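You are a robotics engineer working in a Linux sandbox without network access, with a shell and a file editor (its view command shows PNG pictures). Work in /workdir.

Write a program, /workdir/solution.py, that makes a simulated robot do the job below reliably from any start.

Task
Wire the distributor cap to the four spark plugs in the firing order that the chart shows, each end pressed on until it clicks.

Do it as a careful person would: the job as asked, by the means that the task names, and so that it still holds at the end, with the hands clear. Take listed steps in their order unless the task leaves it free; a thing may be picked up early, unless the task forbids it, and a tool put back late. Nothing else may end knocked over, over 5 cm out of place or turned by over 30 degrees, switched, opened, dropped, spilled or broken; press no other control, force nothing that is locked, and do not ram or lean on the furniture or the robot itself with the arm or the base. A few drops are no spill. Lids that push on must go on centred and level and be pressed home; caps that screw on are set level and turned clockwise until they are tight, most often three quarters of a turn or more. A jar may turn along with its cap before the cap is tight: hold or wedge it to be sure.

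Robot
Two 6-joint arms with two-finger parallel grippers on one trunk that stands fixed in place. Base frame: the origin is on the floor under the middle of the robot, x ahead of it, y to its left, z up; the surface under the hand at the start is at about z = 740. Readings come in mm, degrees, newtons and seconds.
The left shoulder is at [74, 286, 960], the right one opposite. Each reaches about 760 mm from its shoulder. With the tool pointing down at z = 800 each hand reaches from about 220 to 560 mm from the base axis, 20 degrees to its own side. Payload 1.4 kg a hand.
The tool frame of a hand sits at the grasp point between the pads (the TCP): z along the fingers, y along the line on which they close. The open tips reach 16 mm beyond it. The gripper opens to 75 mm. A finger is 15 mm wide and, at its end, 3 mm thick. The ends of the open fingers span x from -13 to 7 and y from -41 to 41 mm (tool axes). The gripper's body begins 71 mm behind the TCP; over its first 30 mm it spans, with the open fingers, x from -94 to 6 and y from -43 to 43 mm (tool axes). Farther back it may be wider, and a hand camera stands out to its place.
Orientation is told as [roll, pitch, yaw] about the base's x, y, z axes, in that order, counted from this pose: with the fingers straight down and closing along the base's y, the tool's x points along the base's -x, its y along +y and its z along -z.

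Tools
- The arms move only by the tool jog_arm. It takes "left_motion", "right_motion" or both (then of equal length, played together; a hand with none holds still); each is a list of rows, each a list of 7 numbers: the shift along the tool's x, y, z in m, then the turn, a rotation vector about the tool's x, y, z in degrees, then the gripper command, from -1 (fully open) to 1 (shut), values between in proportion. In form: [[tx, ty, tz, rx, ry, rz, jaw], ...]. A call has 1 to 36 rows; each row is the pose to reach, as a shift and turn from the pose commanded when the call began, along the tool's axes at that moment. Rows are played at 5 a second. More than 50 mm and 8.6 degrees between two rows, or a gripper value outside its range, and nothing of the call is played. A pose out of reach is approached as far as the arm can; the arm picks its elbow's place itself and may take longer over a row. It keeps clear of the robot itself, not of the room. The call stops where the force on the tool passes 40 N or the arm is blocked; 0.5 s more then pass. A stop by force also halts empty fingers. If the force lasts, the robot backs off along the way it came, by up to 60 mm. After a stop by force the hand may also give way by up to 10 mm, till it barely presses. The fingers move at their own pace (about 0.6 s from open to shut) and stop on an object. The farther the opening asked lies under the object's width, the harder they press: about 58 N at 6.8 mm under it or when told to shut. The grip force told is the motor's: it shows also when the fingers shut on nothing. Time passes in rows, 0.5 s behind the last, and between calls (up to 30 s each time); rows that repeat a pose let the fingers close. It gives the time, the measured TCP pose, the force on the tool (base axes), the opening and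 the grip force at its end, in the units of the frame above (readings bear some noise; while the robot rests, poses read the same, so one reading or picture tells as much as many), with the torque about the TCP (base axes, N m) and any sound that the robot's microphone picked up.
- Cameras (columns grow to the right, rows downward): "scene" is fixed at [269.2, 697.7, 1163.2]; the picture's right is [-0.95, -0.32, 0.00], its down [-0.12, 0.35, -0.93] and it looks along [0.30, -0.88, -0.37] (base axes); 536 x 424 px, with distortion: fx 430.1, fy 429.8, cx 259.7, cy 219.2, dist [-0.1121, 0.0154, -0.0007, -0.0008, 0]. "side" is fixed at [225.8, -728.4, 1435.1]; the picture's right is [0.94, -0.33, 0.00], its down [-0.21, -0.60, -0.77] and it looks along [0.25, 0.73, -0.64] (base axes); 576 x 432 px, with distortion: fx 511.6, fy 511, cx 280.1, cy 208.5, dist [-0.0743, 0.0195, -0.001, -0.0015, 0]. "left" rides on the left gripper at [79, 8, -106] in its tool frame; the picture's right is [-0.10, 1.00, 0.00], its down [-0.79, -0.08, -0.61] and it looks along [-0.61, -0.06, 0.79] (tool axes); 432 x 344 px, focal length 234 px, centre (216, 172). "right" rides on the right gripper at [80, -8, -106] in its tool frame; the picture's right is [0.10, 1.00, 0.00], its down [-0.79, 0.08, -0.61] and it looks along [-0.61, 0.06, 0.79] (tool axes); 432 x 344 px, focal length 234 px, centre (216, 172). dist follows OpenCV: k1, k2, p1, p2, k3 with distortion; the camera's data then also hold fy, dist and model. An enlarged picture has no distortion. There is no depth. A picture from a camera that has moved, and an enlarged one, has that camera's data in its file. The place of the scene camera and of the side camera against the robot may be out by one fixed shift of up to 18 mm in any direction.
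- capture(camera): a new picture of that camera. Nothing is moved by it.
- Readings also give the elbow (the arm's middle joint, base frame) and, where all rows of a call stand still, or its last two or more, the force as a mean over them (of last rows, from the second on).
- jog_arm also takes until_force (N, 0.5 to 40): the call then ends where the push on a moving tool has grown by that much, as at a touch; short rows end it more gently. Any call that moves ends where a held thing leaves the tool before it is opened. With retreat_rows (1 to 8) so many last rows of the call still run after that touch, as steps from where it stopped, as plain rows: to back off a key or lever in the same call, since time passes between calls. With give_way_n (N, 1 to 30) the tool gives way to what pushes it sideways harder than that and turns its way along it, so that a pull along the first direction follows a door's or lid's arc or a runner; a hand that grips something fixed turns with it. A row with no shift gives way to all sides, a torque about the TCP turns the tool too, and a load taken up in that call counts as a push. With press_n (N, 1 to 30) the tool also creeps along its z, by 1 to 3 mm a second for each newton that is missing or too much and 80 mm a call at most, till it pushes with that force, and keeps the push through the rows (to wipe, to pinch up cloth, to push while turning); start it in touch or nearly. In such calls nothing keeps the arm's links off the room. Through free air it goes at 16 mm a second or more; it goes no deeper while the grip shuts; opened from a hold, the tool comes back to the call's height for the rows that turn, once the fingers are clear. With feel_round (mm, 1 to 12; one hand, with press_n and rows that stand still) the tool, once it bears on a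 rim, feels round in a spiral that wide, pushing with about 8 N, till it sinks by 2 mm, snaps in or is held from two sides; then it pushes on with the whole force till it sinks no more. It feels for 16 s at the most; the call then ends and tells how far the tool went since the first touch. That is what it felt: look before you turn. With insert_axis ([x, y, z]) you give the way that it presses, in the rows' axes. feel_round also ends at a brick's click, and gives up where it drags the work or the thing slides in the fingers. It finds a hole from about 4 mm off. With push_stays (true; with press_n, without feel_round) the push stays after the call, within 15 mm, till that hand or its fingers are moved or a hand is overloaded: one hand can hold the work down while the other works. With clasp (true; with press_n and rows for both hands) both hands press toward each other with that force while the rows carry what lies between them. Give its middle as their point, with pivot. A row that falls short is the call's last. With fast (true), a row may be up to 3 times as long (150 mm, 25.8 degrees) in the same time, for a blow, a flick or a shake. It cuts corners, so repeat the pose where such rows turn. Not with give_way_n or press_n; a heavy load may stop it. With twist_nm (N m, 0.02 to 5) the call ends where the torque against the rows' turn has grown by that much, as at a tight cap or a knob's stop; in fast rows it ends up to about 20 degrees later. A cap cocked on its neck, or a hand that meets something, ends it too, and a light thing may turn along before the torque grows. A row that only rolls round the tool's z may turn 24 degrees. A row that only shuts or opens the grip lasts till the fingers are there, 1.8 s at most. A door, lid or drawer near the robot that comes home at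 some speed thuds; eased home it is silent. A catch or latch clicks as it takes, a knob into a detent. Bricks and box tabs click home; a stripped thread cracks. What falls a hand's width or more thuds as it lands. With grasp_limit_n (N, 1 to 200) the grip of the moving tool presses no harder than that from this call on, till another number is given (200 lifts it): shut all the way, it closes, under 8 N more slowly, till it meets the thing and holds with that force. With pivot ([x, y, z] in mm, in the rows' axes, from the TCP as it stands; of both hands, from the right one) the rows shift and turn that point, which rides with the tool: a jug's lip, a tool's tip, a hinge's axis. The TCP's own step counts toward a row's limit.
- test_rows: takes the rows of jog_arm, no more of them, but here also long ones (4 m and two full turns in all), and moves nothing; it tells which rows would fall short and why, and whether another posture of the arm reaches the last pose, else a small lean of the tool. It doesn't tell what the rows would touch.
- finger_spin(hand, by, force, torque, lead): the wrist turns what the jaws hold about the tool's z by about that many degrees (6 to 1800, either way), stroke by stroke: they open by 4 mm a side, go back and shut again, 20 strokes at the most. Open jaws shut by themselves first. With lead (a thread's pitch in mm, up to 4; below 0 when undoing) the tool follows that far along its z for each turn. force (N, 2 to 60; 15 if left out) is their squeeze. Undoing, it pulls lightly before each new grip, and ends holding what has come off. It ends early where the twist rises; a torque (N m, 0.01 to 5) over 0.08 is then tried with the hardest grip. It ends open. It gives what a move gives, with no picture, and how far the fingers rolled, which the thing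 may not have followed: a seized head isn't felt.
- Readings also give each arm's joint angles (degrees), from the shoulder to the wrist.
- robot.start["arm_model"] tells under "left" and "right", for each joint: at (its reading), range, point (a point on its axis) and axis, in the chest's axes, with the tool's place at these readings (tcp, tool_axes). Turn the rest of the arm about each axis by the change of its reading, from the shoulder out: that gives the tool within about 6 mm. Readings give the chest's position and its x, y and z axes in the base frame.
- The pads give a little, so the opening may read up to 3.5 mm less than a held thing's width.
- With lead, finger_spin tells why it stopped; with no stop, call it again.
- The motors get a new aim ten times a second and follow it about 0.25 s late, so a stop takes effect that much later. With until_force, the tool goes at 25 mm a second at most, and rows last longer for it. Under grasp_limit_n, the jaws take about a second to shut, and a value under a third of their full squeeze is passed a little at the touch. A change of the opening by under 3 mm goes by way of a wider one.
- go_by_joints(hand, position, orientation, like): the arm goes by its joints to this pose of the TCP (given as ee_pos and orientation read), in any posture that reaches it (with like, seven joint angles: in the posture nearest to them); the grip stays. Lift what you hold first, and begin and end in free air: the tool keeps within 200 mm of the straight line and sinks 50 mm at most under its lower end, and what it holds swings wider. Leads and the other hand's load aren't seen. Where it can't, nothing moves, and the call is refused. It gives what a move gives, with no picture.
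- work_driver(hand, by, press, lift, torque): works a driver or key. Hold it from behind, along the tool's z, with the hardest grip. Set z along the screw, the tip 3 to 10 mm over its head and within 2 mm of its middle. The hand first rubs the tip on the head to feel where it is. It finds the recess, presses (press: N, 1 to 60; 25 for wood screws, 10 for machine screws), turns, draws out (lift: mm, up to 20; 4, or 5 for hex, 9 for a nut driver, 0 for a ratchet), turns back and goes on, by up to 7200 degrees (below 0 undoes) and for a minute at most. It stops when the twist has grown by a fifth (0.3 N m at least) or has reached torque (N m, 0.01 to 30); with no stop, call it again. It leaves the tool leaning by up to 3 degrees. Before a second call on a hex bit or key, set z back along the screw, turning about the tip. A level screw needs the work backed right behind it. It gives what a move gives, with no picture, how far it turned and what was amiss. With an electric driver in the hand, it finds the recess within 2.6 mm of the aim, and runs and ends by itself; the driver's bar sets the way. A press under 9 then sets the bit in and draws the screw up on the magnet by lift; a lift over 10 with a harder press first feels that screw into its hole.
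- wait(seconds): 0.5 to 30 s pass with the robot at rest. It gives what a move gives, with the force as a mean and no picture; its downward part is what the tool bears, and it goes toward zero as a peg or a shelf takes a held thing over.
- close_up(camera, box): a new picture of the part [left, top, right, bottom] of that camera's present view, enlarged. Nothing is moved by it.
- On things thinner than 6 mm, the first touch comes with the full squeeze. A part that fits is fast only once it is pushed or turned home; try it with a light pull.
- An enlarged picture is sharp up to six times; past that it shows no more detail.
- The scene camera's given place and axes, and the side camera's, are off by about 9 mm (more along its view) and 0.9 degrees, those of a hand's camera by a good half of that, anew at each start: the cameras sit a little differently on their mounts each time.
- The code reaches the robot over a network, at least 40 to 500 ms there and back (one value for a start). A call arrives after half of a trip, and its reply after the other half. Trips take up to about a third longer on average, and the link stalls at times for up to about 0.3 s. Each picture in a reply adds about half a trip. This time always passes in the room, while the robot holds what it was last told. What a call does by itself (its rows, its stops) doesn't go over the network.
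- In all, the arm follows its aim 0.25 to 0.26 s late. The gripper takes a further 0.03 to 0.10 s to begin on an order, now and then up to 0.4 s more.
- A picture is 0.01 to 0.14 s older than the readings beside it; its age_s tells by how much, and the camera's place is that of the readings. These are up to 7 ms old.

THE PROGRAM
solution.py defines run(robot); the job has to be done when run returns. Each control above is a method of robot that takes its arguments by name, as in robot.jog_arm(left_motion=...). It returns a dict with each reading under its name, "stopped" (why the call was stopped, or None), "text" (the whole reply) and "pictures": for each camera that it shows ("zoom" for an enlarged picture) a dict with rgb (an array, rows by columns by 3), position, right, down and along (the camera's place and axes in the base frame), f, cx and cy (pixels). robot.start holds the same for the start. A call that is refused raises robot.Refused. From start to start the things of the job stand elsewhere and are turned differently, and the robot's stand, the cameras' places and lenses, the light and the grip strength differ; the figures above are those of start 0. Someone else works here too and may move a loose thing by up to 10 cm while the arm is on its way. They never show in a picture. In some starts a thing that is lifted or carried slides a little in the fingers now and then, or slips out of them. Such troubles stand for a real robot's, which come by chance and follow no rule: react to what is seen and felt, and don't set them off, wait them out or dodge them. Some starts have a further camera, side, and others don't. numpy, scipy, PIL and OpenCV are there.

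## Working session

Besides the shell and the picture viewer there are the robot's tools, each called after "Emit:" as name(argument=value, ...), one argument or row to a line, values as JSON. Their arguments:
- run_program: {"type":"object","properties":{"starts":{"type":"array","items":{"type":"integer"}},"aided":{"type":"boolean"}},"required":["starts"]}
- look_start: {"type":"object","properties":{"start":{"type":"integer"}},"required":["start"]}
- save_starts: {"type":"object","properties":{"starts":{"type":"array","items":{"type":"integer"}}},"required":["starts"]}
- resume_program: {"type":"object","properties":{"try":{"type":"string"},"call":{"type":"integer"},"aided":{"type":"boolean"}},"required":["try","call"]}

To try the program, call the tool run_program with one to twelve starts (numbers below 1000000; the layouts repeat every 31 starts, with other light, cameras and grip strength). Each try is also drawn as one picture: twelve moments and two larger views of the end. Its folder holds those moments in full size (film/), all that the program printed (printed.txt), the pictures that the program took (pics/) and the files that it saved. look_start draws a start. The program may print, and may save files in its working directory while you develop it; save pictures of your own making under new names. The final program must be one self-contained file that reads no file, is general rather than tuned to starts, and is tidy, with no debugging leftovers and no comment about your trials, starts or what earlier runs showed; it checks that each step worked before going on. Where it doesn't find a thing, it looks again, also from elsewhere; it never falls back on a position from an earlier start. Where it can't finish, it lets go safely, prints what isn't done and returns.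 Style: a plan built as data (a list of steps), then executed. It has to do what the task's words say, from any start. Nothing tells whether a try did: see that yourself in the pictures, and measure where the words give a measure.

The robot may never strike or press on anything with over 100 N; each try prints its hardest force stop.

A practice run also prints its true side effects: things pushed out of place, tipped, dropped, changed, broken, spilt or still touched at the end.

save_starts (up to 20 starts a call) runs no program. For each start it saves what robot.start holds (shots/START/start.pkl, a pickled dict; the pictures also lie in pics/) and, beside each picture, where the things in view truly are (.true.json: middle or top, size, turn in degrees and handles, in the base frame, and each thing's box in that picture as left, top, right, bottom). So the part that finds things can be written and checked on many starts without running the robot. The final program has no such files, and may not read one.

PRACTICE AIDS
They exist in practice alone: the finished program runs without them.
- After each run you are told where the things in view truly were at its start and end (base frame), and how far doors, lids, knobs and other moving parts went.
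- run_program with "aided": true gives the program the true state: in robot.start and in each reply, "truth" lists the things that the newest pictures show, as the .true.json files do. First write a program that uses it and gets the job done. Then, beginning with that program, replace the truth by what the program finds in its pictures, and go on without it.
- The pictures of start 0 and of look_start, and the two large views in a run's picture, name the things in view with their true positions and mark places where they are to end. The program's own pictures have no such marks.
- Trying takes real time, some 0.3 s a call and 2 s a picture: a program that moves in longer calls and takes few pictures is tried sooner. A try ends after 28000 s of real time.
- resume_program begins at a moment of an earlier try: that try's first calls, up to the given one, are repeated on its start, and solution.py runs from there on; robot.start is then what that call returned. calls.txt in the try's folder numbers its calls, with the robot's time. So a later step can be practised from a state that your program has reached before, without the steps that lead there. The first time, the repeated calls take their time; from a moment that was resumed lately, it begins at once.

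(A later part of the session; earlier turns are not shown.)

```bash
cd /workdir; cat dev/src/c_models.py
```

```text
# ---------------------------------------------------------------- the things of the job

class Fingers:
    """The outline of the open fingers as their own hand's camera sees it."""

    colours = np.array(["grey"])
    line = np.array([[-43.5, 37.5, -43.6], [-26.0, 37.5, -16.3], [-11.4, 37.5, 5.6], [2.6, 37.5, 16.0],
                     [6.0, 40.2, 16.0], [9.0, 40.1, 5.0], [6.6, 44.1, -8.0], [9.4, 45.7, -22.0],
                     [8.5, 52.8, -36.0], [8.6, 58.5, -50.0]])

    def outline(self, view, pose, spacing=3):
        points, normals = [], []
        for side in (1, -1):
            line = self.line * [1, side, 1]
            pixels = view.project(place(pose, line))
            for a, b, u, v in zip(line, line[1:], pixels, pixels[1:]):
                count = max(1, int(length(v - u) / spacing))
                points.append(a + (np.arange(count)[:, None] + 0.5) / count * (b - a))
                normals.append(np.tile(side * unit(v - u) @ np.array([[0, -1], [1, 0]]), (count, 1)))
        points = np.concatenate(points)
        return points, np.concatenate(normals), np.repeat(self.colours, len(points))


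# A lead end's frame has its origin at the open tip and z toward the cable. Profiles are (z, radius).
MIDDLE = np.array([0, 0, 23.0])
PIN = ("brass", [(0, 2.4), (2, 3.75), (12.75, 3.75)])
CABLE = [("yellow", [(46, 3.5), (53, 3.5)]), ("-yellow", [(53, 3.5), (62, 3.5)])]
END_PARTS = {"black": [PIN, ("black", [(12.75, 8.35), (34.3, 8.35), (47, 4.85)]), *CABLE],
             "orange": [("orange dimmed", [(0, 8.8), (31.4, 8.8), (46, 4.75)]), *CABLE]}
# Between the fingers an end's flanks are hidden, and its top lies in their shadow.
HELD_PARTS = {
    "black": [PIN, ("black", [(12.75, 8.35), (13.5, 8.35)]), ("-black", [(13.5, 8.35), (34.3, 8.35), (39, 7.05)]),
              ("black", [(39, 7.05), (47, 4.85)]), *CABLE],
    "orange": [("orange dimmed", [(0, 8.8), (11, 8.8)]), ("-orange", [(11, 8.8), (31.4, 8.8), (36, 7.52)]),
               ("orange shaded", [(36, 7.52), (46, 4.75)]), *CABLE]}
ENDS, HELD_ENDS = ({kind: Shape([(colour, (0, 0), profile) for colour, profile in parts[kind]]) for kind in KINDS}
                   for parts in (END_PARTS, HELD_PARTS))
# Places (sideways, along) that are on an end, beside it and on its cable.
PROBES = {
    "black": (np.r_[grid((-5, 0, 5), (17, 23, 30)), grid((0,), (37, 42))],
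              np.r_[grid((-13, 13), (17, 25, 33)), grid((-8, 8), (6,)), grid((-10, 10), (43,)), grid((0,), (53,))],
              grid((0,), (53, 60, 68))),
    "orange": (np.r_[grid((-5.5, 0, 5.5), (4, 12, 20, 28)), grid((0,), (35, 41))],
               np.r_[grid((-13, 13), (4, 14, 24)), grid((-5, 0, 5), (-7,)), grid((-10, 10), (42,)), grid((0,), (53,))],
               grid((0,), (53, 60, 68)))}

# The board's frame has its origin on the table under the cap, x away from the plugs and y to the left.
# As the chart shows, the towers follow the firing order clockwise from the white collar.
FIRING_ORDER = (1, 3, 4, 2)
TOWERS = dict(zip(FIRING_ORDER, [(-23.0, -23.0), (-23.0, 23.0), (23.0, 23.0), (23.0, -23.0)]))
PLUGS = {number: (-135.2, 130.0 - 52 * number) for number in FIRING_ORDER}
POSTS = {"black": TOWERS, "orange": PLUGS}
POST_TOP = {"black": 130.6, "orange": 80.0}
SEATED_DEPTH = {"black": 12.4, "orange": 20.5}
BOARD_PARTS = (
    [("red", (0, 0), [(74.7, 42.65), (82, 42.65), (85, 40.2), (104, 39.4), (107.5, 36.1), (108.1, 35)]),
     ("white", TOWERS[1], [(110.3, 9.28), (118.1, 9.28)]),
     ("-other", (0, 0), [(34, 13), (50, 13), (60, 40), (74.7, 40)]),
     ("-other", (0, 0), [(108, 7), (118, 7)]),
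     ("black", (81, -75), [(6, 25.3), (60.5, 25.3)])]
    + [("red", at, [(106.1, 8.15), (POST_TOP["black"], 7.2)]) for at in TOWERS.values()]
    + [part for at in PLUGS.values() for part in (
        ("-other", at, [(24.2, 9.5), (39.6, 9)]),
        ("white", at, [(39.6, 5.76), (70, 4.96), (71.8, 4.4)]),
        ("metal", at, [(71.8, 2.55), (POST_TOP["orange"], 2.55)]))])
BOARD_BOXES = [("blue", (-174.8, -124.6, 0), (115, 124.6, 6)), ("-other", (-170, -106, 6), (-120, 106, 24.2)),
               ("-other", (-26, -26, 6), (26, 26, 34)), ("white", (-170.9, -103.7, 24.2), (-150.1, 103.7, 24.3))]
# What the hands keep clear of: table, plate, rail, plugs, cap, coil and chart.
SOLIDS = [((-400, -500, -500), (500, 500, -10)), ((-175, -125, 0), (115, 125, 6)), ((-171, -106, 0), (-120, 106, 25)),
          ((-141, -84, 0), (-129, 84, 80)), ((-38, -38, 0), (38, 38, 125)), ((55, -101, 0), (107, -10, 140)),
          ((130, -170, 0), (400, 260, 280))]
# The higher bench at the right, from the board's origin but in the base's axes.
BENCH = ((-500, -900, 90), (500, -362, 148))
ARCH_HEIGHT = 265


def post_top(cylinder, kind):
    return np.r_[POSTS[kind][cylinder], POST_TOP[kind]]


def board_shape(wired):
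    """The board with the ends of these cylinders' leads on their posts."""
    return Shape(BOARD_PARTS + [
        ("-other", POSTS[kind][cylinder], [(z + POST_TOP[kind] - SEATED_DEPTH[kind], r) for z, r in profile])
        for cylinder in wired for kind in KINDS for _, profile in END_PARTS[kind]], BOARD_BOXES)


def board_score(view, poses):
    """How well a view shows the board's colours at each of several poses."""
    ring = np.array([[-186, -137, 0], [127, -137, 0], [127, 137, 0], [-186, 137, 0], [-186, -137, 0]])
    probes = [("blue", grid(range(-110, 110, 20), range(-110, 111, 20), (6,)), 1.0),
              ("blue", np.concatenate([np.linspace(a, b, 14) for a, b in zip(ring, ring[1:])]), -1.0),
              ("white", np.linspace((-158, -95, 23), (-158, 95, 23), 12), 0.4),
              ("red", grid((-22, 0, 22), (-22, 0, 22), (92, 102)), 0.5)]
    return sum(weight * view.read(cv2.GaussianBlur(likeness(view.rgb, colour), (0, 0), 1.5),
                                  view.project(place(poses[:, None], points))).mean(1)
               for colour, points, weight in probes)


def find_board(views):
    """The board's rough x, y and yaw on the table, and how well the views bear it out."""
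    best = np.array([500.0, -80, 0])
    for spans, gaps in (((200, 260, 32), (20, 20, 8)), ((20, 20, 8), (5, 5, 2))):
        trials = best + grid(*[range(-span, span + 1, gap) for span, gap in zip(spans, gaps)])
        poses = frame(turn(UP, trials[:, 2]), trials * [1, 1, 0] + TABLE * UP)
        scores = sum(board_score(view, poses) for view in views) / len(views)
        best = trials[scores.argmax()]
    return best, scores.max()


def end_pose(middle, axis, facing=None):
    """The frame of an end; its x axis comes as near to `facing` as it can, by default to straight down."""
    facing = 0.01 * X_AXIS - UP if facing is None else facing
    across = unit(np.cross(axis, facing))
    axis = np.broadcast_to(axis, across.shape)
    return frame(np.stack([np.cross(across, axis), across, axis], -1), middle - MIDDLE[2] * axis)


def spot(view, kind, depths, axes):
    """Rough poses of what looks like ends of one kind in a view. `depths(rays)` and `axes` are what is tried."""
    boot = likeness(view.rgb, kind)
    cable = np.maximum(likeness(view.rgb, "yellow"), ramp(view.glare, 0.2, 0.5) * (1 - boot))
    near_cable = cv2.distanceTransform((cable < 0.5).astype(np.uint8), cv2.DIST_L2, 3) < 0.2 * view.focal[0]
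    pixels = np.argwhere((cv2.erode(boot, np.ones((3, 3))) > 0.4) & near_cable)[:, ::-1]
    pixels = pixels[(pixels % int(1 + np.sqrt(len(pixels) / 2500)) == 0).all(1)]
    rays, cable = view.rays(pixels), cv2.dilate(cable, np.ones((3, 3)))
    middles = (view.pose[:3, 3] + rays[:, None] * depths(rays)[..., None]).reshape(-1, 3)
    at, scores = view.project(middles), []
    for axis in axes:
        across = unit(np.cross(axis, middles - view.pose[:3, 3]))
        spans = np.stack([view.project(middles + across) - at, view.project(middles + axis) - at], 1)
        on, beside, behind = (view.read(image, at[:, None] + (probes - MIDDLE[1:]) @ spans).mean(1)
                              for image, probes in zip((boot, boot, cable), PROBES[kind]))
        scores.append(on ** 2 * (1 - beside) ** 2 * (0.2 + 0.8 * behind))
    scores, choice, found = np.max(scores, 0), np.argmax(scores, 0), []
    while len(scores) and scores.max() > 0.4:
        best = scores.argmax()
        found.append(end_pose(middles[best], axes[choice[best]]))
        for spot_at in view.project(place(found[-1], grid((0,), (0,), (8, 23, 38)))):
            scores[length(at - spot_at) < 15 * view.focal[0] / length(middles[best] - view.pose[:3, 3])] = 0
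    return found


def spot_lying(view, kind):
    def depths(rays):
        return (TABLE + 9 - view.pose[2, 3]) / np.minimum(rays[:, 2:], -0.2)

    return spot(view, kind, depths, turn(UP, np.arange(0, 360, 10)) @ X_AXIS)


def spot_hanging(view, kind, near):
    depth = place(inverse(view.pose), near)[2] * np.array([0.68, 0.78, 0.89, 1, 1.12, 1.26, 1.42])
    axes = np.concatenate([turn(view.pose[:3, 2], np.arange(-50, 51, 10)) @ turn(view.pose[:3, 0], lean) @ UP
                           for lean in (-25, 0, 25)])
    return spot(view, kind, lambda rays: depth, axes)


def doubt_of(end, view, across, depth, tilt):
    """The covariance of an end's pose, in its own axes, with more doubt along the line of sight."""
    sight = np.r_[unit(place(inverse(end), view.pose[:3, 3]) - MIDDLE), 0, 0, 0]
    return scatter_of(across, across, across, tilt, tilt, 0.01) + depth ** 2 * np.outer(sight, sight)


def locate(shape, view, guess, doubt):
    """Fits an end near a guess; returns its pose and the share of its outline that was seen."""
    size = view.focal[0] / length(place(guess, MIDDLE) - view.pose[:3, 3])
    for scatter in (doubt, doubt / 4):
        moved = stepping(guess, guess @ shift(MIDDLE))
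        blur = np.clip(size * np.sqrt(np.linalg.eigvalsh(scatter[:3, :3])[1]), 4, 16)
        step = search(shape, moved, view, scatter, np.r_[np.geomspace(blur, 2, 7), 2])
        step, _, support = fit(shape, moved, [view], scatter, (4, 3, 2), step)
        guess = moved(step)
    return guess, support


def measure(shapes, kind, view, guess, doubt):
    """Locates an end from close by.

    An orange end has the same outline whether it leans to the camera or away from it; its dark mouth tells which.
    """
    end, support = locate(shapes[kind], view, guess, doubt)
    tip, axis, sight = end[:3, 3], end[:3, 2], unit(view.pose[:3, 3] - end[:3, 3])
    probes = tip + grid((-3, 0, 3), (0, 4.5)) @ np.array([unit(np.cross(axis, sight)), axis])
    mouth, flank = view.colours(view.project(probes))[:, 0].reshape(3, 2).mean(0)
    if kind == "orange" and dot(sight, axis) > 0 and mouth < 0.85 * flank:
        axis = axis - 2 * sight * dot(sight, axis)
        return locate(shapes[kind], view, end_pose(tip + MIDDLE[2] * axis, axis, end[:3, 0]), doubt / 4)
    return end, support


def triangulate(eye, end, other_eye, other_end):
    """One pose from two fits of an end by different cameras, and by how much they disagree."""
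    middle, other_middle = place(end, MIDDLE), place(other_end, MIDDLE)
    ray, other_ray = unit(middle - eye), unit(other_middle - other_eye)
    along = np.linalg.lstsq(np.c_[ray, -other_ray], other_middle - middle, rcond=None)[0]
    miss = length(middle + along[0] * ray - other_middle - along[1] * other_ray) + length(along) / 3
    normals = unit(np.cross([ray, other_ray], [end[:3, 2], other_end[:3, 2]]))
    axis = np.linalg.solve(normals.T @ normals + 0.01 * np.eye(3), end[:3, 2] + other_end[:3, 2])
    return end_pose(middle + along[0] * ray, unit(axis)), miss


def room_beside(view, end):
    """How far to its left and right a finger can come down beside a lying end."""
    taken = np.max([likeness(view.rgb, colour) for colour in ("black", "orange", "yellow")], 0)
    offsets, found = np.arange(12, 46), []
    for side in (1, -1):
        probes = place(end, grid((2,), side * offsets, range(10, 40, 5)))
        blocked = view.read(taken, view.project(probes)).reshape(len(offsets), -1).mean(1) > 0.3
        found.append(np.clip((9 + np.r_[offsets[blocked], 60][0]) / 2 - 2, 10.5, 25))
    return found
```

```bash
cd /workdir; cat dev/src/d_robot.py
```

```text
# ---------------------------------------------------------------- the robot

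JOINTS = [0, 1, 3, 4, 5, 6]
STIFFNESS = np.array([80, 80, 80, 11, 10, 10.0])    # N m per radian
OPENING = 75.0
MOST_ROWS, LONGEST_STRIDE = 36, 41
NO_FORCE = np.zeros(3)


def strides_of(poses):
    """The sizes of the steps between poses, a degree counting as 5 mm."""
    return np.array([max(length(step[:3]), 5 * length(step[3:])) for step in map(step_of, inverse(poses[:-1]) @ poses[1:])])


def between(start, goal, shares):
    """Poses on the straight way from one pose to another."""
    step, shares = step_of(inverse(start) @ goal), np.asarray(shares)
    return start @ frame(turn(step[3:], shares), shares[..., None] * step[:3])


class Chain:
    """The joints of one arm: a swivel, three parallel hinges and a wrist of two joints."""

    def __init__(self, model, chest):
        self.home = np.array(model["at"])[JOINTS]
        self.limits = np.array(model["range"])[JOINTS]
        self.points = np.array(model["point"])[JOINTS] + chest
        self.axes = unit(np.array(model["axis"])[JOINTS])
        self.tool = frame(squared_up(model["tool_axes"]), np.add(model["tcp"], chest))
        self.wrist = self.points[5] + self.axes[5] * dot(self.axes[5], self.points[4] - self.points[5])
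        self.crook = angle_about(self.axes[2], *np.diff(self.points[1:4], axis=0))
        self.limits[2, 0] = self.home[2] - self.crook + 15

    def joint(self, k, change):
        rotation = turn(self.axes[k], change)
        return frame(rotation, self.points[k] - rotation @ self.points[k])

    def forward(self, angles):
        """The tool's pose, and a point and the direction of each joint's axis."""
        pose, points, axes = np.eye(4), [], []
        for k in range(6):
            pose = pose @ self.joint(k, angles[..., k] - self.home[k])
            points.append(place(pose, self.points[k]))
            axes.append(rotate(pose, self.axes[k]))
        return pose @ self.tool, np.stack(points, -2), np.stack(axes, -2)

    def solve(self, goal):
        """The joint angles that reach `goal`, limits aside; the arm is stretched where it is too far."""
        (base, shoulder, elbow, hinge), (swivel, across, _, _, tilt, roll) = self.points[:4], self.axes
        motion = goal @ inverse(self.tool)
        first = angle_about(swivel, self.wrist - base, place(motion, self.wrist) - base)
        motion = self.joint(0, -first) @ motion
        new_roll = rotate(motion, roll)
        new_tilt = unit(np.cross(across, new_roll)) * np.sign(tilt @ np.cross(across, roll))
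        total = angle_about(across, tilt, new_tilt)
        fifth = angle_about(new_tilt, across, new_roll) - angle_about(tilt, across, roll)
        reach = place(motion, self.wrist) + turn(across, total) @ (hinge - self.wrist) - shoulder
        upper, lower = elbow - shoulder, hinge - elbow
        cosine = (dot(reach, reach) - upper @ upper - lower @ lower) / (2 * length(upper) * length(lower))
        third = np.degrees(np.arccos(np.clip(cosine, -1, 1))) - self.crook
        second = angle_about(across, upper + turn(across, third) @ lower, reach)
        sixth = angle_about(new_roll, new_tilt, rotate(motion, tilt))
        return (self.home + np.stack([first, second, third, total - second - third, fifth, sixth], -1) + 180) % 360 - 180

    def loads(self, angles):
        """The torque of the arm's weight on each joint, in N m."""
        tool, points, axes = self.forward(angles)
        elbow, hinge, wrist = (points[..., k, :] for k in (2, 3, 4))
        masses = [(elbow, 1.2, 2), ((elbow + hinge) / 2, 0.5, 3), (hinge, 0.4, 3), (wrist, 0.4, 4),
                  (place(tool, (-40, 0, -110)), 0.9, 6)]
        return sum(0.00981 * mass * dot(axes, np.cross(UP, centre[..., None, :] - points)) * (np.arange(6) < carriers)
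                   for centre, mass, carriers in masses)

    def give(self, angles, force):
        """By how much the joints must be aimed past `angles` for the tool to push with `force`."""
        tool, points, axes = self.forward(angles)
        levers = np.cross(axes, tool[..., None, :3, 3] - points) / 1000
        return np.degrees(dot(levers, force[..., None, :]) / STIFFNESS)


class Rig:
    """Moves the arms and takes pictures, and learns from those how the arms differ from their readings.

    `state` holds the board's x, y, z and yaw, then for each arm the errors of its joints' readings,
    the joints' give under load and the step from the told to the true place of its camera.
    """

    ARM_DOUBT = [2.6] * 6 + [0.01, 0.2, 0.2, 0.5, 0.5, 0.5] + [4.5, 3, 5, 0.6, 0.6, 0.6]
    FIRST_DOUBT = scatter_of(15, 15, 1.5, 2, *ARM_DOUBT * 2)
    PLAY = scatter_of(1.3, 1.3, 1.3, 0.4, 0.4, 0.4)

    def __init__(self, robot):
        self.robot, self.reading = robot, robot.start
        chest, pictures = np.array(robot.start["chest position"]), robot.start["pictures"]
        self.chains = {h: Chain(robot.start["arm_model"][h], chest) for h in HANDS}
        self.mounts = {h: inverse(self.told(h)) @ View(pictures[h]).pose for h in HANDS}
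        self.balances = {h: white_balance(pictures[h]["rgb"]) for h in HANDS}
        self.openings = dict.fromkeys(HANDS, OPENING)
        self.aims = {}
        self.own = {"left": slice(4, 22), "right": slice(22, 40)}
        self.state = self.doubt = None

    def forget(self, x, y, yaw):
        """Begins anew from a rough place of the board."""
        self.state = np.r_[x, y, TABLE, yaw, np.zeros(36)]
        self.doubt = self.FIRST_DOUBT
        for hand in HANDS:
            self.state[self.own[hand]][9:12] = 0.4

    def call(self, name, **arguments):
        try:
            reply = getattr(self.robot, name)(**arguments)
        except self.robot.Refused as refusal:
            raise Trouble(f"{name} was refused: {refusal}")
        if "left_ee_pos" in reply:
            self.reading = reply
        return reply

    def told(self, hand):
        roll, pitch, yaw = self.reading[hand + "_orientation"]
        return tool_pose(self.reading[hand + "_ee_pos"], pitch, yaw, roll)

    def width(self, hand):
        return self.reading[hand + "_width"]

    def board(self, state=None):
        x, y, z, yaw = (self.state if state is None else state)[:4]
        return frame(turn(UP, yaw), (x, y, z))

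    def mount(self, hand, state=None):
        return self.mounts[hand] @ nudge((self.state if state is None else state)[self.own[hand]][12:])

    def bend(self, hand, angles, state=None):
        """By how much the true joint angles exceed those read."""
        own = (self.state if state is None else state)[self.own[hand]]
        return own[:6] + own[6:12] * self.chains[hand].loads(angles)

    def angles(self, hand, state=None):
        """The true joint angles, as far as known."""
        read = self.chains[hand].solve(self.told(hand))
        return read + self.bend(hand, read, state)

    def tool(self, hand, state=None):
        return self.chains[hand].forward(self.angles(hand, state))[0]

    def aim(self, hand, angles, force=NO_FORCE):
        """The joint angles to command so that the arm takes true `angles` and pushes with `force`."""
        return angles - self.bend(hand, angles - self.bend(hand, angles)) + self.chains[hand].give(angles, force)

    def play(self, paths, forces=NO_FORCE, touching=False):
        """Takes the tools through true poses, one a row, pushing with `forces`; returns what was heard.

        After a move that ends `touching` something, the next one starts from where this one aimed.
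        """
        aims, commands = {}, {}
        for hand, path in paths.items():
            chain = self.chains[hand]
            aims[hand] = np.vstack([chain.solve(self.aims.pop(hand, self.told(hand))),
                                    np.clip(self.aim(hand, chain.solve(path), forces), *(chain.limits + (1, -1)).T)])
        strides = np.max([strides_of(self.chains[hand].forward(aim)[0]) for hand, aim in aims.items()], 0)
        counts = np.ceil(strides / LONGEST_STRIDE + 1e-6).astype(int)
        marks = np.concatenate([[0]] + [k + np.arange(1, count + 1) / count for k, count in enumerate(counts)])
        for hand, aim in aims.items():
            angles = np.array([np.interp(marks, np.arange(len(aim)), column) for column in aim.T]).T
            commands[hand] = self.chains[hand].forward(angles)[0]
        heard = ""
        for first in range(0, len(marks) - 1, MOST_ROWS):
            part = {hand: poses[first:first + MOST_ROWS + 1] for hand, poses in commands.items()}
            reply = self.call("jog_arm", **{hand + "_motion": self.rows(hand, poses) for hand, poses in part.items()})
            heard += reply.get("heard", "")
            short = re.search(r"out of reach.*?\(row (\d+): (.*?); short by ([\d.]+) mm", reply["text"])
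            if reply["stopped"] or short:
                break
        if not touching and (reply["stopped"] or short and first + int(short[1]) < len(marks) - 2):
            raise Trouble(reply["stopped"] or short[2])
        for hand, poses in part.items() if touching and not reply["stopped"] else ():
            self.aims[hand] = poses[-1]
            if short:
                before, asked = poses[int(short[1]) - 1:][:2]
                self.aims[hand] = between(asked, before, ramp(float(short[3]), 0, length((asked - before)[:3, 3]) + 0.1))
        return heard

    def rows(self, hand, poses):
        """The rows that lead from the first of some poses through the others."""
        steps = map(step_of, inverse(poses[0]) @ poses[1:])
        return [[*(step[:3] / 1000).tolist(), *step[3:].tolist(), 1 - 2 * self.openings[hand] / OPENING] for step in steps]

    def follow(self, ways, pace=36.0, touching=False):
        """Takes the tools along ways, at `pace` mm a row. `way(shares)` gives true poses for shares from 0 to 1."""
        shares = np.linspace(0, 1, 41)
        gone = np.r_[0, np.cumsum(np.max([strides_of(way(shares)) for way in ways.values()], 0) + 1e-6)]
        marks = np.interp(np.linspace(0, gone[-1], int(gone[-1] / pace) + 2)[1:], gone, shares)
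        self.play({hand: way(np.r_[marks, 1]) for hand, way in ways.items()}, touching=touching)

    def move(self, goals, pace=30.0, within=None, touching=False):
        """Moves the tools straight to true poses; with `within`, corrects until they are that near."""
        for _ in range(3):
            self.follow({hand: partial(between, self.tool(hand), goal) for hand, goal in goals.items()}, pace, touching)
            if within is None or all(length((self.tool(h) - goal)[:3, 3]) < within for h, goal in goals.items()):
                break

    def set_jaws(self, openings):
        self.openings.update(openings)
        self.play({hand: np.array([self.tool(hand)] * 2) for hand in openings})

    def view(self, hand, picture):
        return View(picture, self.tool(hand) @ self.mount(hand), self.balances[hand])

    def look(self, hand):
        return self.view(hand, self.call("capture", camera=hand)["pictures"][hand])

    def zoom(self, hand, point, times):
        """An enlarged view round a point."""
        whole = self.view(hand, self.robot.start["pictures"][hand])
        half = whole.size / (2 * times)
        centre = np.clip(whole.project(point), half, whole.size - half)
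        box = np.r_[centre - half, centre + half].round().astype(int).tolist()
        return self.view(hand, self.call("close_up", camera=hand, box=box)["pictures"]["zoom"])

    def sight(self, hand, views, shape, pose_at, play, enough):
        """Finds a known shape in a hand's views and learns from it; returns its pose as that hand sees it.

        A poor fit casts doubt on what was learnt before, so that the next search is wider.
        """
        def seen_at(state):
            return inverse(self.tool(hand, state) @ self.mount(hand, state)) @ pose_at(state)

        expected = seen_at(self.state)
        slopes = np.zeros((6, len(self.state)))
        for k in np.r_[:4, self.own[hand]]:
            slopes[:, k] = step_of(seen_at(self.state + 0.01 * np.eye(len(self.state))[k]) @ inverse(expected)) / 0.01
        scatter = slopes @ self.doubt @ slopes.T + play
        moved = stepping(views[0].pose @ expected, views[0].pose)
        blur = np.clip(np.sqrt(np.diag(scatter)[3:].max()) * 5, 5, 20)
        step = search(shape, moved, views[0], scatter, np.r_[np.geomspace(blur, 2, int(4 + blur / 3)), 2])
        step, left, support = max((fit(shape, moved, views[:1], scatter, reaches, step)
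                                   for reaches in ((4, 3, 2), (16, 12, 9, 6, 4, 3, 2))), key=lambda found: found[2])
        if len(views) > 1:
            step, left, support = fit(shape, moved, views, scatter, (6, 4, 3, 2, 2), step)
        pose = None
        if support > enough and step @ np.linalg.solve(scatter, step) < 40:
            gain = self.doubt @ slopes.T @ np.linalg.inv(scatter)
            self.state = self.state + gain @ step
            self.doubt = self.doubt - gain @ (scatter - left) @ gain.T
            for view in views:
                view.pose = self.tool(hand) @ self.mount(hand)
            pose = views[0].pose @ nudge(step) @ expected
        if pose is None or support < 0.4:
            self.doubt = self.doubt + 0.1 * self.FIRST_DOUBT
        return pose

    def sight_fingers(self, hand, view):
        play = scatter_of(0.3, 0.3, 0.3, 0.1, 0.1, 0.1)
        return self.sight(hand, [view], Fingers(), lambda state: self.tool(hand, state), play, 0.6)

    def sight_board(self, hand, views, wired=(), enough=0.25):
        return self.sight(hand, views, board_shape(wired), self.board, self.PLAY, enough)
```

```bash
cd /workdir; cat dev/src/e_plan.py; cat dev/harness.py
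```

```text
# ---------------------------------------------------------------- finding room to move

# In the tool's frame: the held end as last seen, the same as it was gripped, and the way to the lead's other leg.
# Then by how much the middle and the axis of the hanging end were seen to differ from what HANG tells,
# and whether this grip has failed at the board.
Hold = namedtuple("Hold", "kind end gripped beside miss failed", defaults=[np.zeros((2, 3)), False])
# For tilts of a held end: how far ahead and how far down the other end hangs, and its own tilt.
HANG = np.array([[0, 2, 25, 3], [18, 30, 35, 14], [38, 54, 65, 21], [64, 65, 115, 28], [91, 70, 167, 36]])
LONGEST_SPAN = 220
# The usual and the greatest slant at which an end is taken in the air.
AIR_SLANTS = {"black": (74, 80), "orange": (66, 69)}
# Where each hand usually holds a lead out to the other, in the board's frame.
MEETINGS = {"left": (-195, 270, 280), "right": (-195, 60, 280)}
# Ways to hold it out, as a bent lead may be in the taker's way: the held end's tilt and its roll about its length,
# the angle between the hands' bearings, the leniency in that angle, and by how much the taker's slant is raised.
Variant = namedtuple("Variant", "tilt roll angle leniency extra_slant")
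VARIANTS = [Variant(52, 0, 100, 170, 0), Variant(52, 0, 160, 20, 4), Variant(52, 45, 100, 50, 4), Variant(52, -45, 100, 50, 4),
            Variant(68, 0, 55, 20, 4), Variant(70, 45, 140, 50, 4), Variant(70, -45, 140, 50, 4)]
# The robot's crossbeam and the arms' feet on it, in the base frame.
BODY = [((-400, -450, 795), (175, 450, 848)), ((-400, -450, 848), (120, 450, 1000))]
# Balls (x, y, z, radius) in the tool's frame that fill a finger, from its inner face, and the rest of a hand.
FINGER_BALLS = [(-3, 2, 8, 8), (-6, 2, -12, 12), (-13, 2, -34, 17), (-14, 2, -58, 20), (-46, 2, -58, 18), (-68, 10, -62, 13), (-84, 10, -64, 11)]
HAND_BALLS = [(x, side * y, z, r) for side in (1, -1) for x, y, z, r in ((-72, 22, -88, 23), (-16, 22, -88, 23), (-85, 34, -80, 12))]
HAND_BALLS += [(-44, 0, -125, 38), (-44, 0, -166, 42), (40, 0, -112, 14)]
HOUSING = ((-94, -43, -200), (6, 43, -71))


def grip(slant, height=MIDDLE[2]):
    """The tool's pose in an end's frame: the fingers come along its x, `slant` degrees off its length."""
    return frame(turn(Y_AXIS, 180 - slant), height * UP)


def back(distance):
    return shift((0, 0, -distance))


def centred(end):
    """An end's pose in the tool's frame once the fingers have shut on it."""
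    return end_pose(place(end, MIDDLE) * [1, 0, 1], unit(end[:3, 2] * [1, 0, 1]), UP)


def level(held):
    """The level frame at an end's middle whose x is the way that the end leans."""
    return frame(turn(UP, heading(held[..., :3, 2])), place(held, MIDDLE))


def hanging_end(tool, hold):
    """The middle and the axis of the free end of a lead that hangs from a tool."""
    held, beside = tool @ hold.end, rotate(tool, hold.beside)
    far, low, lean = (np.interp(angle_between(held[..., :3, 2], UP), HANG[:, 0], column)[..., None] for column in HANG.T[1:])
    middle = place(level(held), far * X_AXIS - low * UP + hold.miss[0]) + 41 * beside
    return middle, unit(rotate(level(held), turn(Y_AXIS, lean[..., 0]) @ UP + hold.miss[1]) + 0.1 * beside)


def leg(middle, axis):
    """Points on the cable as it leaves an end and sags."""
    runs = np.arange(20.0, 141, 20)[:, None]
    middle, axis = middle[..., None, :], axis[..., None, :]
    return middle + (23 + runs) * axis - 0.003 * runs ** 2 * (UP - axis[..., 2:] * axis)


def grip_in_air(middle, axis, bearing, slant):
    return end_pose(middle, axis, turn(UP, bearing) @ X_AXIS) @ grip(slant, 24)


def minimise(cost, mean, spread, rounds=9, count=160):
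    """Random search that narrows down on the lowest cost; `cost` takes many trials at once."""
    chance, best = np.random.default_rng(0), np.array(mean, float)
    for _ in range(rounds):
        trials = np.vstack([best, mean + spread * chance.standard_normal((count, len(best)))])
        costs = cost(trials)
        elite = trials[np.argsort(costs)[:count // 8]]
        best, mean, spread = elite[0], elite.mean(0), 0.3 * np.asarray(spread) + 0.7 * elite.std(0)
    return best


def distance_to(boxes, points):
    """Distance from points to the nearest of some boxes; below zero inside one."""
    boxes, points = np.array(boxes, float), points[..., None, :]
    out = np.maximum(boxes[:, 0] - points, points - boxes[:, 1])
    return (length(np.maximum(out, 0)) + np.minimum(out.max(-1), 0)).min(-1)


class Mover:
    """Knows what the hands hold and what stands on the board, and finds ways and places that keep clear."""

    def __init__(self, rig):
        self.rig, self.holds, self.wired = rig, {}, []

    def balls(self, hand, angles, opening=None):
        """The tool's pose, and centres and radii of balls that fill the forearm, the hand and the end in it."""
        tool, joints, _ = self.rig.chains[hand].forward(angles)
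        half = 9 if hand in self.holds else (opening or self.rig.openings[hand]) / 2
        own = [(x, side * (half + y), z, r) for side in (1, -1) for x, y, z, r in FINGER_BALLS]
        own += HAND_BALLS + [(79, 8 * SIDE[hand], -106, 18)]
        if hand in self.holds:
            own += [(*place(self.holds[hand].end, z * UP), 10) for z in (6, 50)]
        own = np.array(own)
        forearm = joints[..., 3:4, :] + np.linspace(0, 1, 4)[:, None] * (joints[..., 2:3, :] - joints[..., 3:4, :])
        return tool, np.concatenate([forearm, place(tool[..., None, :, :], own[:, :3])], -2), np.r_[[45] * 4, own[:, 3]]

    def distance(self, points, solids=SOLIDS, wired=None):
        """Distance from points to the things on and by the table, the leads that are set included."""
        board = self.rig.board()
        arches = [np.array([TOWERS[cylinder], PLUGS[cylinder]]) for cylinder in (self.wired if wired is None else wired)]
        boxes = solids + [((*arch.min(0) - 15, 0), (*arch.max(0) + 15, ARCH_HEIGHT)) for arch in arches]
        return np.minimum(distance_to(boxes, place(inverse(board), points)), distance_to([BENCH], points - board[:3, 3]))

    def body_gap(self, hand, aim):
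        """How far a commanded posture keeps from the robot's own body."""
        _, centres, radii = self.balls(hand, aim)
        return (distance_to(BODY, centres) - radii)[..., 4:].min(-1)

    def freedom(self, hand, angles):
        """Degrees to the nearest joint limit, or mm to the robot's body if those are fewer."""
        aim, (low, high) = self.rig.aim(hand, angles), self.rig.chains[hand].limits.T
        return np.minimum(np.minimum(aim - low, high - aim).min(-1), self.body_gap(hand, aim))

    def posture(self, hand, tool):
        """The joint angles for a tool pose, and by how many mm they fall short of it."""
        chain = self.rig.chains[hand]
        angles = chain.solve(tool)
        return angles, length((chain.forward(angles)[0] - tool)[..., :3, 3])

    def leeway(self, hand, tool):
        """The arm's freedom at a tool pose; below zero where the pose is out of reach."""
        angles, short = self.posture(hand, tool)
        return np.where(short > 0.5, -short, self.freedom(hand, angles))

    def first_in_reach(self, hand, tools, enough=2):
        """The first of some tool poses that leaves enough leeway, else the one that leaves most."""
        return tools[np.minimum(self.leeway(hand, np.array(tools)), enough).argmax()]

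    def force_for(self, hand, tool, push):
        """A force that presses down with `push`, and ahead no more than is needed to aim clear of the robot's body.

        Also tells how far the aim then keeps from that body.
        """
        forces = np.arange(13)[:, None] * (turn(UP, -20 * SIDE[hand]) @ X_AXIS) - push * UP
        gaps = self.body_gap(hand, self.rig.aim(hand, self.posture(hand, tool)[0][..., None, :], forces))
        return forces[np.minimum(gaps, 5).argmax(-1)], gaps.max(-1)

    def margins(self, postures, taking=False):
        """How well postures of the two arms keep clear, in several respects; from 1 on, all is well."""
        found, bodies = [], {hand: self.balls(hand, angles) for hand, angles in postures.items()}
        for hand, (tool, centres, radii) in bodies.items():
            found += [self.freedom(hand, postures[hand]) / 10, (self.distance(centres) - radii).min(-1) / 25]
            if list(self.holds) == [hand]:
                held, (middle, axis) = tool @ self.holds[hand].end, hanging_end(tool, self.holds[hand])
                cable = np.concatenate([leg(place(held, MIDDLE), held[..., :3, 2]), leg(middle, axis)], -2)
                free_tool, free_centres, free_radii = bodies[OTHER[hand]]
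                near = cable[..., :7, :] if taking else np.concatenate([cable, middle[..., None, :]], -2)
                found += [(self.distance(middle) - 28) / 25, (distance_to(BODY, middle) - 28) / 25,
                          distance_to([HOUSING], place(inverse(free_tool)[..., None, :, :], cable)).min(-1) / 35,
                          (length(near[..., None, :] - free_centres[..., None, :, :]) - free_radii).min((-1, -2)) / 35]
        (tool, centres, radii), (other_tool, other_centres, other_radii) = bodies.values()
        gaps = length(centres[..., None, :] - other_centres[..., None, :, :]) - radii[:, None] - other_radii
        found.append(gaps.min((-1, -2)) / 25)
        if len(self.holds) == 2:
            found.append(1 + (LONGEST_SPAN - length((tool - other_tool)[..., :3, 3])) / 20)
        return np.stack(np.broadcast_arrays(*found), -1)

    def travel(self, goals, pace=36.0):
        """Takes tools to poses by their joints, swerving as far as is needed to keep clear."""
        starts = {hand: self.rig.angles(hand) for hand in HANDS}
        ends = {**starts, **{hand: self.posture(hand, goal)[0] for hand, goal in goals.items()}}
        wanted = np.minimum(np.minimum(self.margins(starts), self.margins(ends)), 1)

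        def postures(swerves, shares):
            shares, by = shares[:, None], dict(zip(goals, np.split(swerves, len(goals), -1)))
            return {hand: starts[hand] + shares * (ends[hand] - starts[hand]) + 4 * shares * (1 - shares) * by[hand][..., None, :]
                    if hand in goals else starts[hand] for hand in HANDS}

        def cost(swerves):
            lack = np.maximum(wanted - self.margins(postures(swerves, np.linspace(0, 1, 12)[1:-1])), 0)
            return (lack ** 2).sum((-1, -2)) + (swerves ** 2).sum(-1) / 60 ** 2

        swerve = np.zeros(6 * len(goals))
        if cost(swerve) > 0.05:
            swerve = minimise(cost, swerve, 15, count=100)

        def way(hand, shares):
            return self.rig.chains[hand].forward(postures(swerve, shares)[hand])[0]

        self.rig.follow({hand: partial(way, hand) for hand in goals}, pace)

    def meeting(self, holder, variant, near=None):
        """How to hold a lead so that the other hand can take its hanging end, the two tools' poses for that and its cost.

        A meeting is the held end's x, y and z over the board, its tilt, the holder's bearing, the angle from that
        to the taker's bearing, and the taker's slant. It keeps close to the variant, and closer still to `near`.
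        """
        taker, hold = OTHER[holder], self.holds[holder]
        slant, steepest = np.add(AIR_SLANTS[OTHER[hold.kind]], variant.extra_slant)
        usual = np.r_[MEETINGS[holder], variant.tilt, np.array([-0.65, 1]) * SIDE[holder] * variant.angle, slant]

        def poses(meetings):
            axes = turn(UP, meetings[..., 4]) @ turn(Y_AXIS, meetings[..., 3]) @ turn(UP, variant.roll)
            tool = frame(axes, place(self.rig.board(), meetings[..., :3])) @ shift(-MIDDLE) @ inverse(hold.end)
            return tool, grip_in_air(*hanging_end(tool, hold), meetings[..., 4] + meetings[..., 5], meetings[..., 6])

        def cost(meetings):
            tool, taking = poses(meetings)
            held, held_short = self.posture(holder, tool)
            taken, taken_short = self.posture(taker, np.array([taking, taking @ back(50), taking @ back(110)]))
            margins = self.margins({holder: held, taker: taken}, taking=True)
            lack = np.maximum(1.1 - margins, 0) + 4 * np.maximum(0.6 - margins, 0)
            habit = (((meetings - usual) / (150, 600, 250, 30, 250, variant.leniency, 15)) ** 2).sum(-1)
            stay = 0 if near is None else (((meetings - near) / (60, 60, 60, 12, 40, 100, 50)) ** 2).sum(-1)
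            return (lack ** 2).sum((0, -1)) + held_short + taken_short.sum(0) + habit + stay + np.maximum(meetings[..., 6] - steepest, 0)

        spread = np.array([40, 70, 35, 10, 25, 25, 3.0])
        best = minimise(cost, usual, spread, 12) if near is None else minimise(cost, near, spread / 3)
        return (best, *poses(best), cost(best[None])[0])
import sys;sys.path.insert(0,'/workdir/dev')
from dbg import *
import traceback,os,shutil
SRC=open('/workdir/dev/sol.py').read()
G={'rob':None,'rig':None,'quiet':False,'n':0}
def n(): return len(G['rob'].log)-1
def live(): return len(G['rob'].log)>=len(G['rob'].old)-G.get('back',0)
def say(*a): note(f'[{n()}]',*a)
def pic(tag,im):
    if live(): G['n']+=1;cv2.imwrite(f'd{n():03d}_{G["n"]:03d}_{tag}.jpg',im[:,:,::-1],[1,88])
def wrap(obj,name):
    def deco(f):
        old=getattr(obj,name)
        setattr(obj,name,lambda *a,**k:f(old,*a,**k))
    return deco
last={};CASES=[]
@wrap(Rig,'view')
def _(old,rig,hand,picture):
    v=old(rig,hand,picture);v.call=n();v.hand=hand;return v
@wrap(sol,'fit')
def _(old,*a,**k):
    r=old(*a,**k)
    if not(len(a[4])==7 and last['fit'][2]>r[2]):last['fit']=r
    return r
@wrap(sol,'minimise')
def _(old,cost,mean,*a,**k):
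    t=time.process_time();r=old(cost,mean,*a,**k);say('  minimise',r.round(),'cost',round(float(cost(np.array(mean,float)[None])[0]),2),'->',round(float(cost(r[None])[0]),2),f'{time.process_time()-t:.1f}s');return r
def truth(kind=None):
    for _,_,r in G['rob'].log[::-1]:
        if 'truth' in r: return r['truth']
    return []
@wrap(sol,'locate')
def _(old,shape,view,guess,scatter,*a,**k):
    res=E,su=old(shape,view,guess,scatter,*a,**k);views=[view]
    who=sys._getframe(2).f_code.co_name
    if who=='<listcomp>':who=sys._getframe(3).f_code.co_name
    if who=='measure':who=sys._getframe(3).f_code.co_name
    if who=='near':who='look_closely'
    if who!='lying_ends':
        rig=G['rig'];kind=next(k for k in KINDS if shape in(ENDS[k],HELD_ENDS[k]))
        CASES.append(dict(who=who,kind=kind,views=[(v.call,v.hand,v.pose.copy(),rig.balances[v.hand]) for v in views],guess=guess,found=E,support=su,tool=rig.tool(views[0].hand),board=rig.board()))
        say('  locate',who,round(su,2),'step',step_of(inverse(guess@shift(MIDDLE))@E@shift(MIDDLE)),'at',place(E,MIDDLE),'axis',E[:3,2].round(2).tolist())
        if live():pic(who,draw(views[-1],shape,E,1))
    return res
@wrap(Rig,'sight')
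def _(old,rig,hand,views,shape,*a,**k):
    r=old(rig,hand,views,shape,*a,**k);say('  sight',hand,type(shape).__name__,r is not None,round(last['fit'][2],2),last['fit'][0])
    if live() and isinstance(shape,Shape):pic('board',draw(views[-1],shape,r if r is not None else rig.board(),1))
    return r
@wrap(Rig,'call')
def _(old,rig,name,**k):
    G['rig']=rig;r=old(rig,name,**k)
    m=re.search(r'out of reach.*?\(row (\d+): (.*?); short by ([\d.]+) mm',r.get('text',''))
    if m:say('  !! short',m.groups(),{a:len(b) for a,b in k.items()})
    if r.get('stopped') or r.get('heard'):say('  !!',r.get('stopped'),'| heard',r.get('heard'),'| w',r.get('left_width'),r.get('right_width'))
    return r
def true_off(cyl,kind):
    rig=G['rig'];p=place(rig.board(),post_top(cyl,kind))
    T=[t for t in truth() if t['name'].startswith(kind)]
    if not T:return None
    t=min(T,key=lambda t:length(np.array(t['centre'])-p-10*UP));return t['centre'],t['tilt']
@wrap(Job,'line_up')
def _(old,job,cyl,kind,*a,**k):
    try: return old(job,cyl,kind,*a,**k)
    finally:
        h=STANCES[cyl][kind][0];H=job.holds[h].end
        say('  held',place(H,MIDDLE),'slant',round(angle_between(H[:3,2],-UP)),'tip',job.tip(cyl,kind),'true',true_off(cyl,kind),'bearing',job.bearings[kind])
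@wrap(sol,'find_board')
def _(old,views):
    r=old(views);say('  rough',r[0],round(r[1],2));return r
@wrap(Mover,'force_for')
def _(old,m,hand,tool,push):
    r=old(m,hand,tool,push)
    if r[0].ndim==1:say('  force',r[0],round(float(r[1])))
    return r
@wrap(Job,'tip')
def _(old,job,cyl,kind):
    r=old(job,cyl,kind)
    if sys._getframe(2).f_code.co_name!='_':say('  tip',r)
    return r
@wrap(Job,'choose_end')
def _(old,job,cyl):
    r=old(job,cyl);h=STANCES[cyl][r[0]].hand;say('  chose',h,r[0],place(inverse(job.rig.board())@r[1],MIDDLE),'heading',round(heading(r[1][:3,2])),'cost',round(job.grip_on_table(cyl,*r)[0],1));return r
@wrap(Job,'lying_ends')
def _(old,job,view,kind):
    r=old(job,view,kind);say('  ends',kind,[(place(inverse(job.rig.board())@e,MIDDLE).round().tolist(),round(float(s),2)) for e,s in r]);return r
@wrap(sol,'room_beside')
def _(old,view,end):
    r=old(view,end);say('  room',np.array(r));return r
@wrap(sol,'triangulate')
def _(old,*a):
    r=old(*a);say('  tri',place(r[0],MIDDLE),r[0][:3,2].round(2).tolist(),'tilt',round(angle_between(r[0][:3,2],UP)),'miss',round(r[1],1));return r
@wrap(Job,'find_hanging_end')
def _(old,job,holder):
    m,a=hanging_end(job.rig.tool(holder),job.holds[holder]);say('  expect',m,a.round(2).tolist(),'true',[(t['name'][0],t['centre'],t['tilt']) for t in truth() if 'end' in t['name'] and t['centre'][2]>900])
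    r=old(job,holder);say('  found',place(r,MIDDLE),r[:3,2].round(2).tolist());return r
@wrap(Job,'press')
def _(old,job,cyl,kind):
    r=old(job,cyl,kind);say('  SEATED',kind,job.tip(cyl,kind))
    if (cyl,kind) in G.get('fail',[]):G['fail'].remove((cyl,kind));raise Trouble('forced')
    return r
@wrap(Job,'shut_on')
def _(old,job,hand,kind,end,*a):
    say('  shut',hand,kind,'middle in tool',place(inverse(job.rig.tool(hand))@end,MIDDLE))
    try: return old(job,hand,kind,end,*a)
    finally: say('  width',job.rig.width(hand),'slant',hand in job.holds and round(angle_between(job.holds[hand].end[:3,2],-UP)))
def step_wrap(name):
    @wrap(Job,name)
    def _(old,job,*a):
        if sys._getframe(2).f_code.co_name not in('execute','run'): return old(job,*a)
        say('==',name,a,'t',job.rig.reading['time'])
        try: r=old(job,*a)
        except Trouble as e:
            say('TROUBLE',name,a,e)
            raise
        if name=='find_the_board':say('  board',job.rig.state[:4])
        if name in G.get('snap',()) and live() and G['rob']._r is not None:
            P=G['rob']._r.start['pictures'];c='side' if 'side' in P else 'scene'
            pic('after_'+name,G['rob']._r.capture(camera=c)['pictures'][c]['rgb'])
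        return r
for s in {p[0] for p in make_plan()}|{'recover','give_up'}:step_wrap(s)
def main(robot,run=None,upto=0,snap=(),fail=()):
    G['fail']=list(fail)
    rob=G['rob']=Tap(robot,run,upto);G['snap']=snap
    open('sol_used.txt','w').write(SRC)
    try: sol.run(rob)
    except StopIteration: pass
    except Exception: note(traceback.format_exc());print(traceback.format_exc()[-900:])
    finally:
        say('END t',G['rig'].reading['time']);rob.dump();pickle.dump(CASES,open('cases.pkl','wb'))
```

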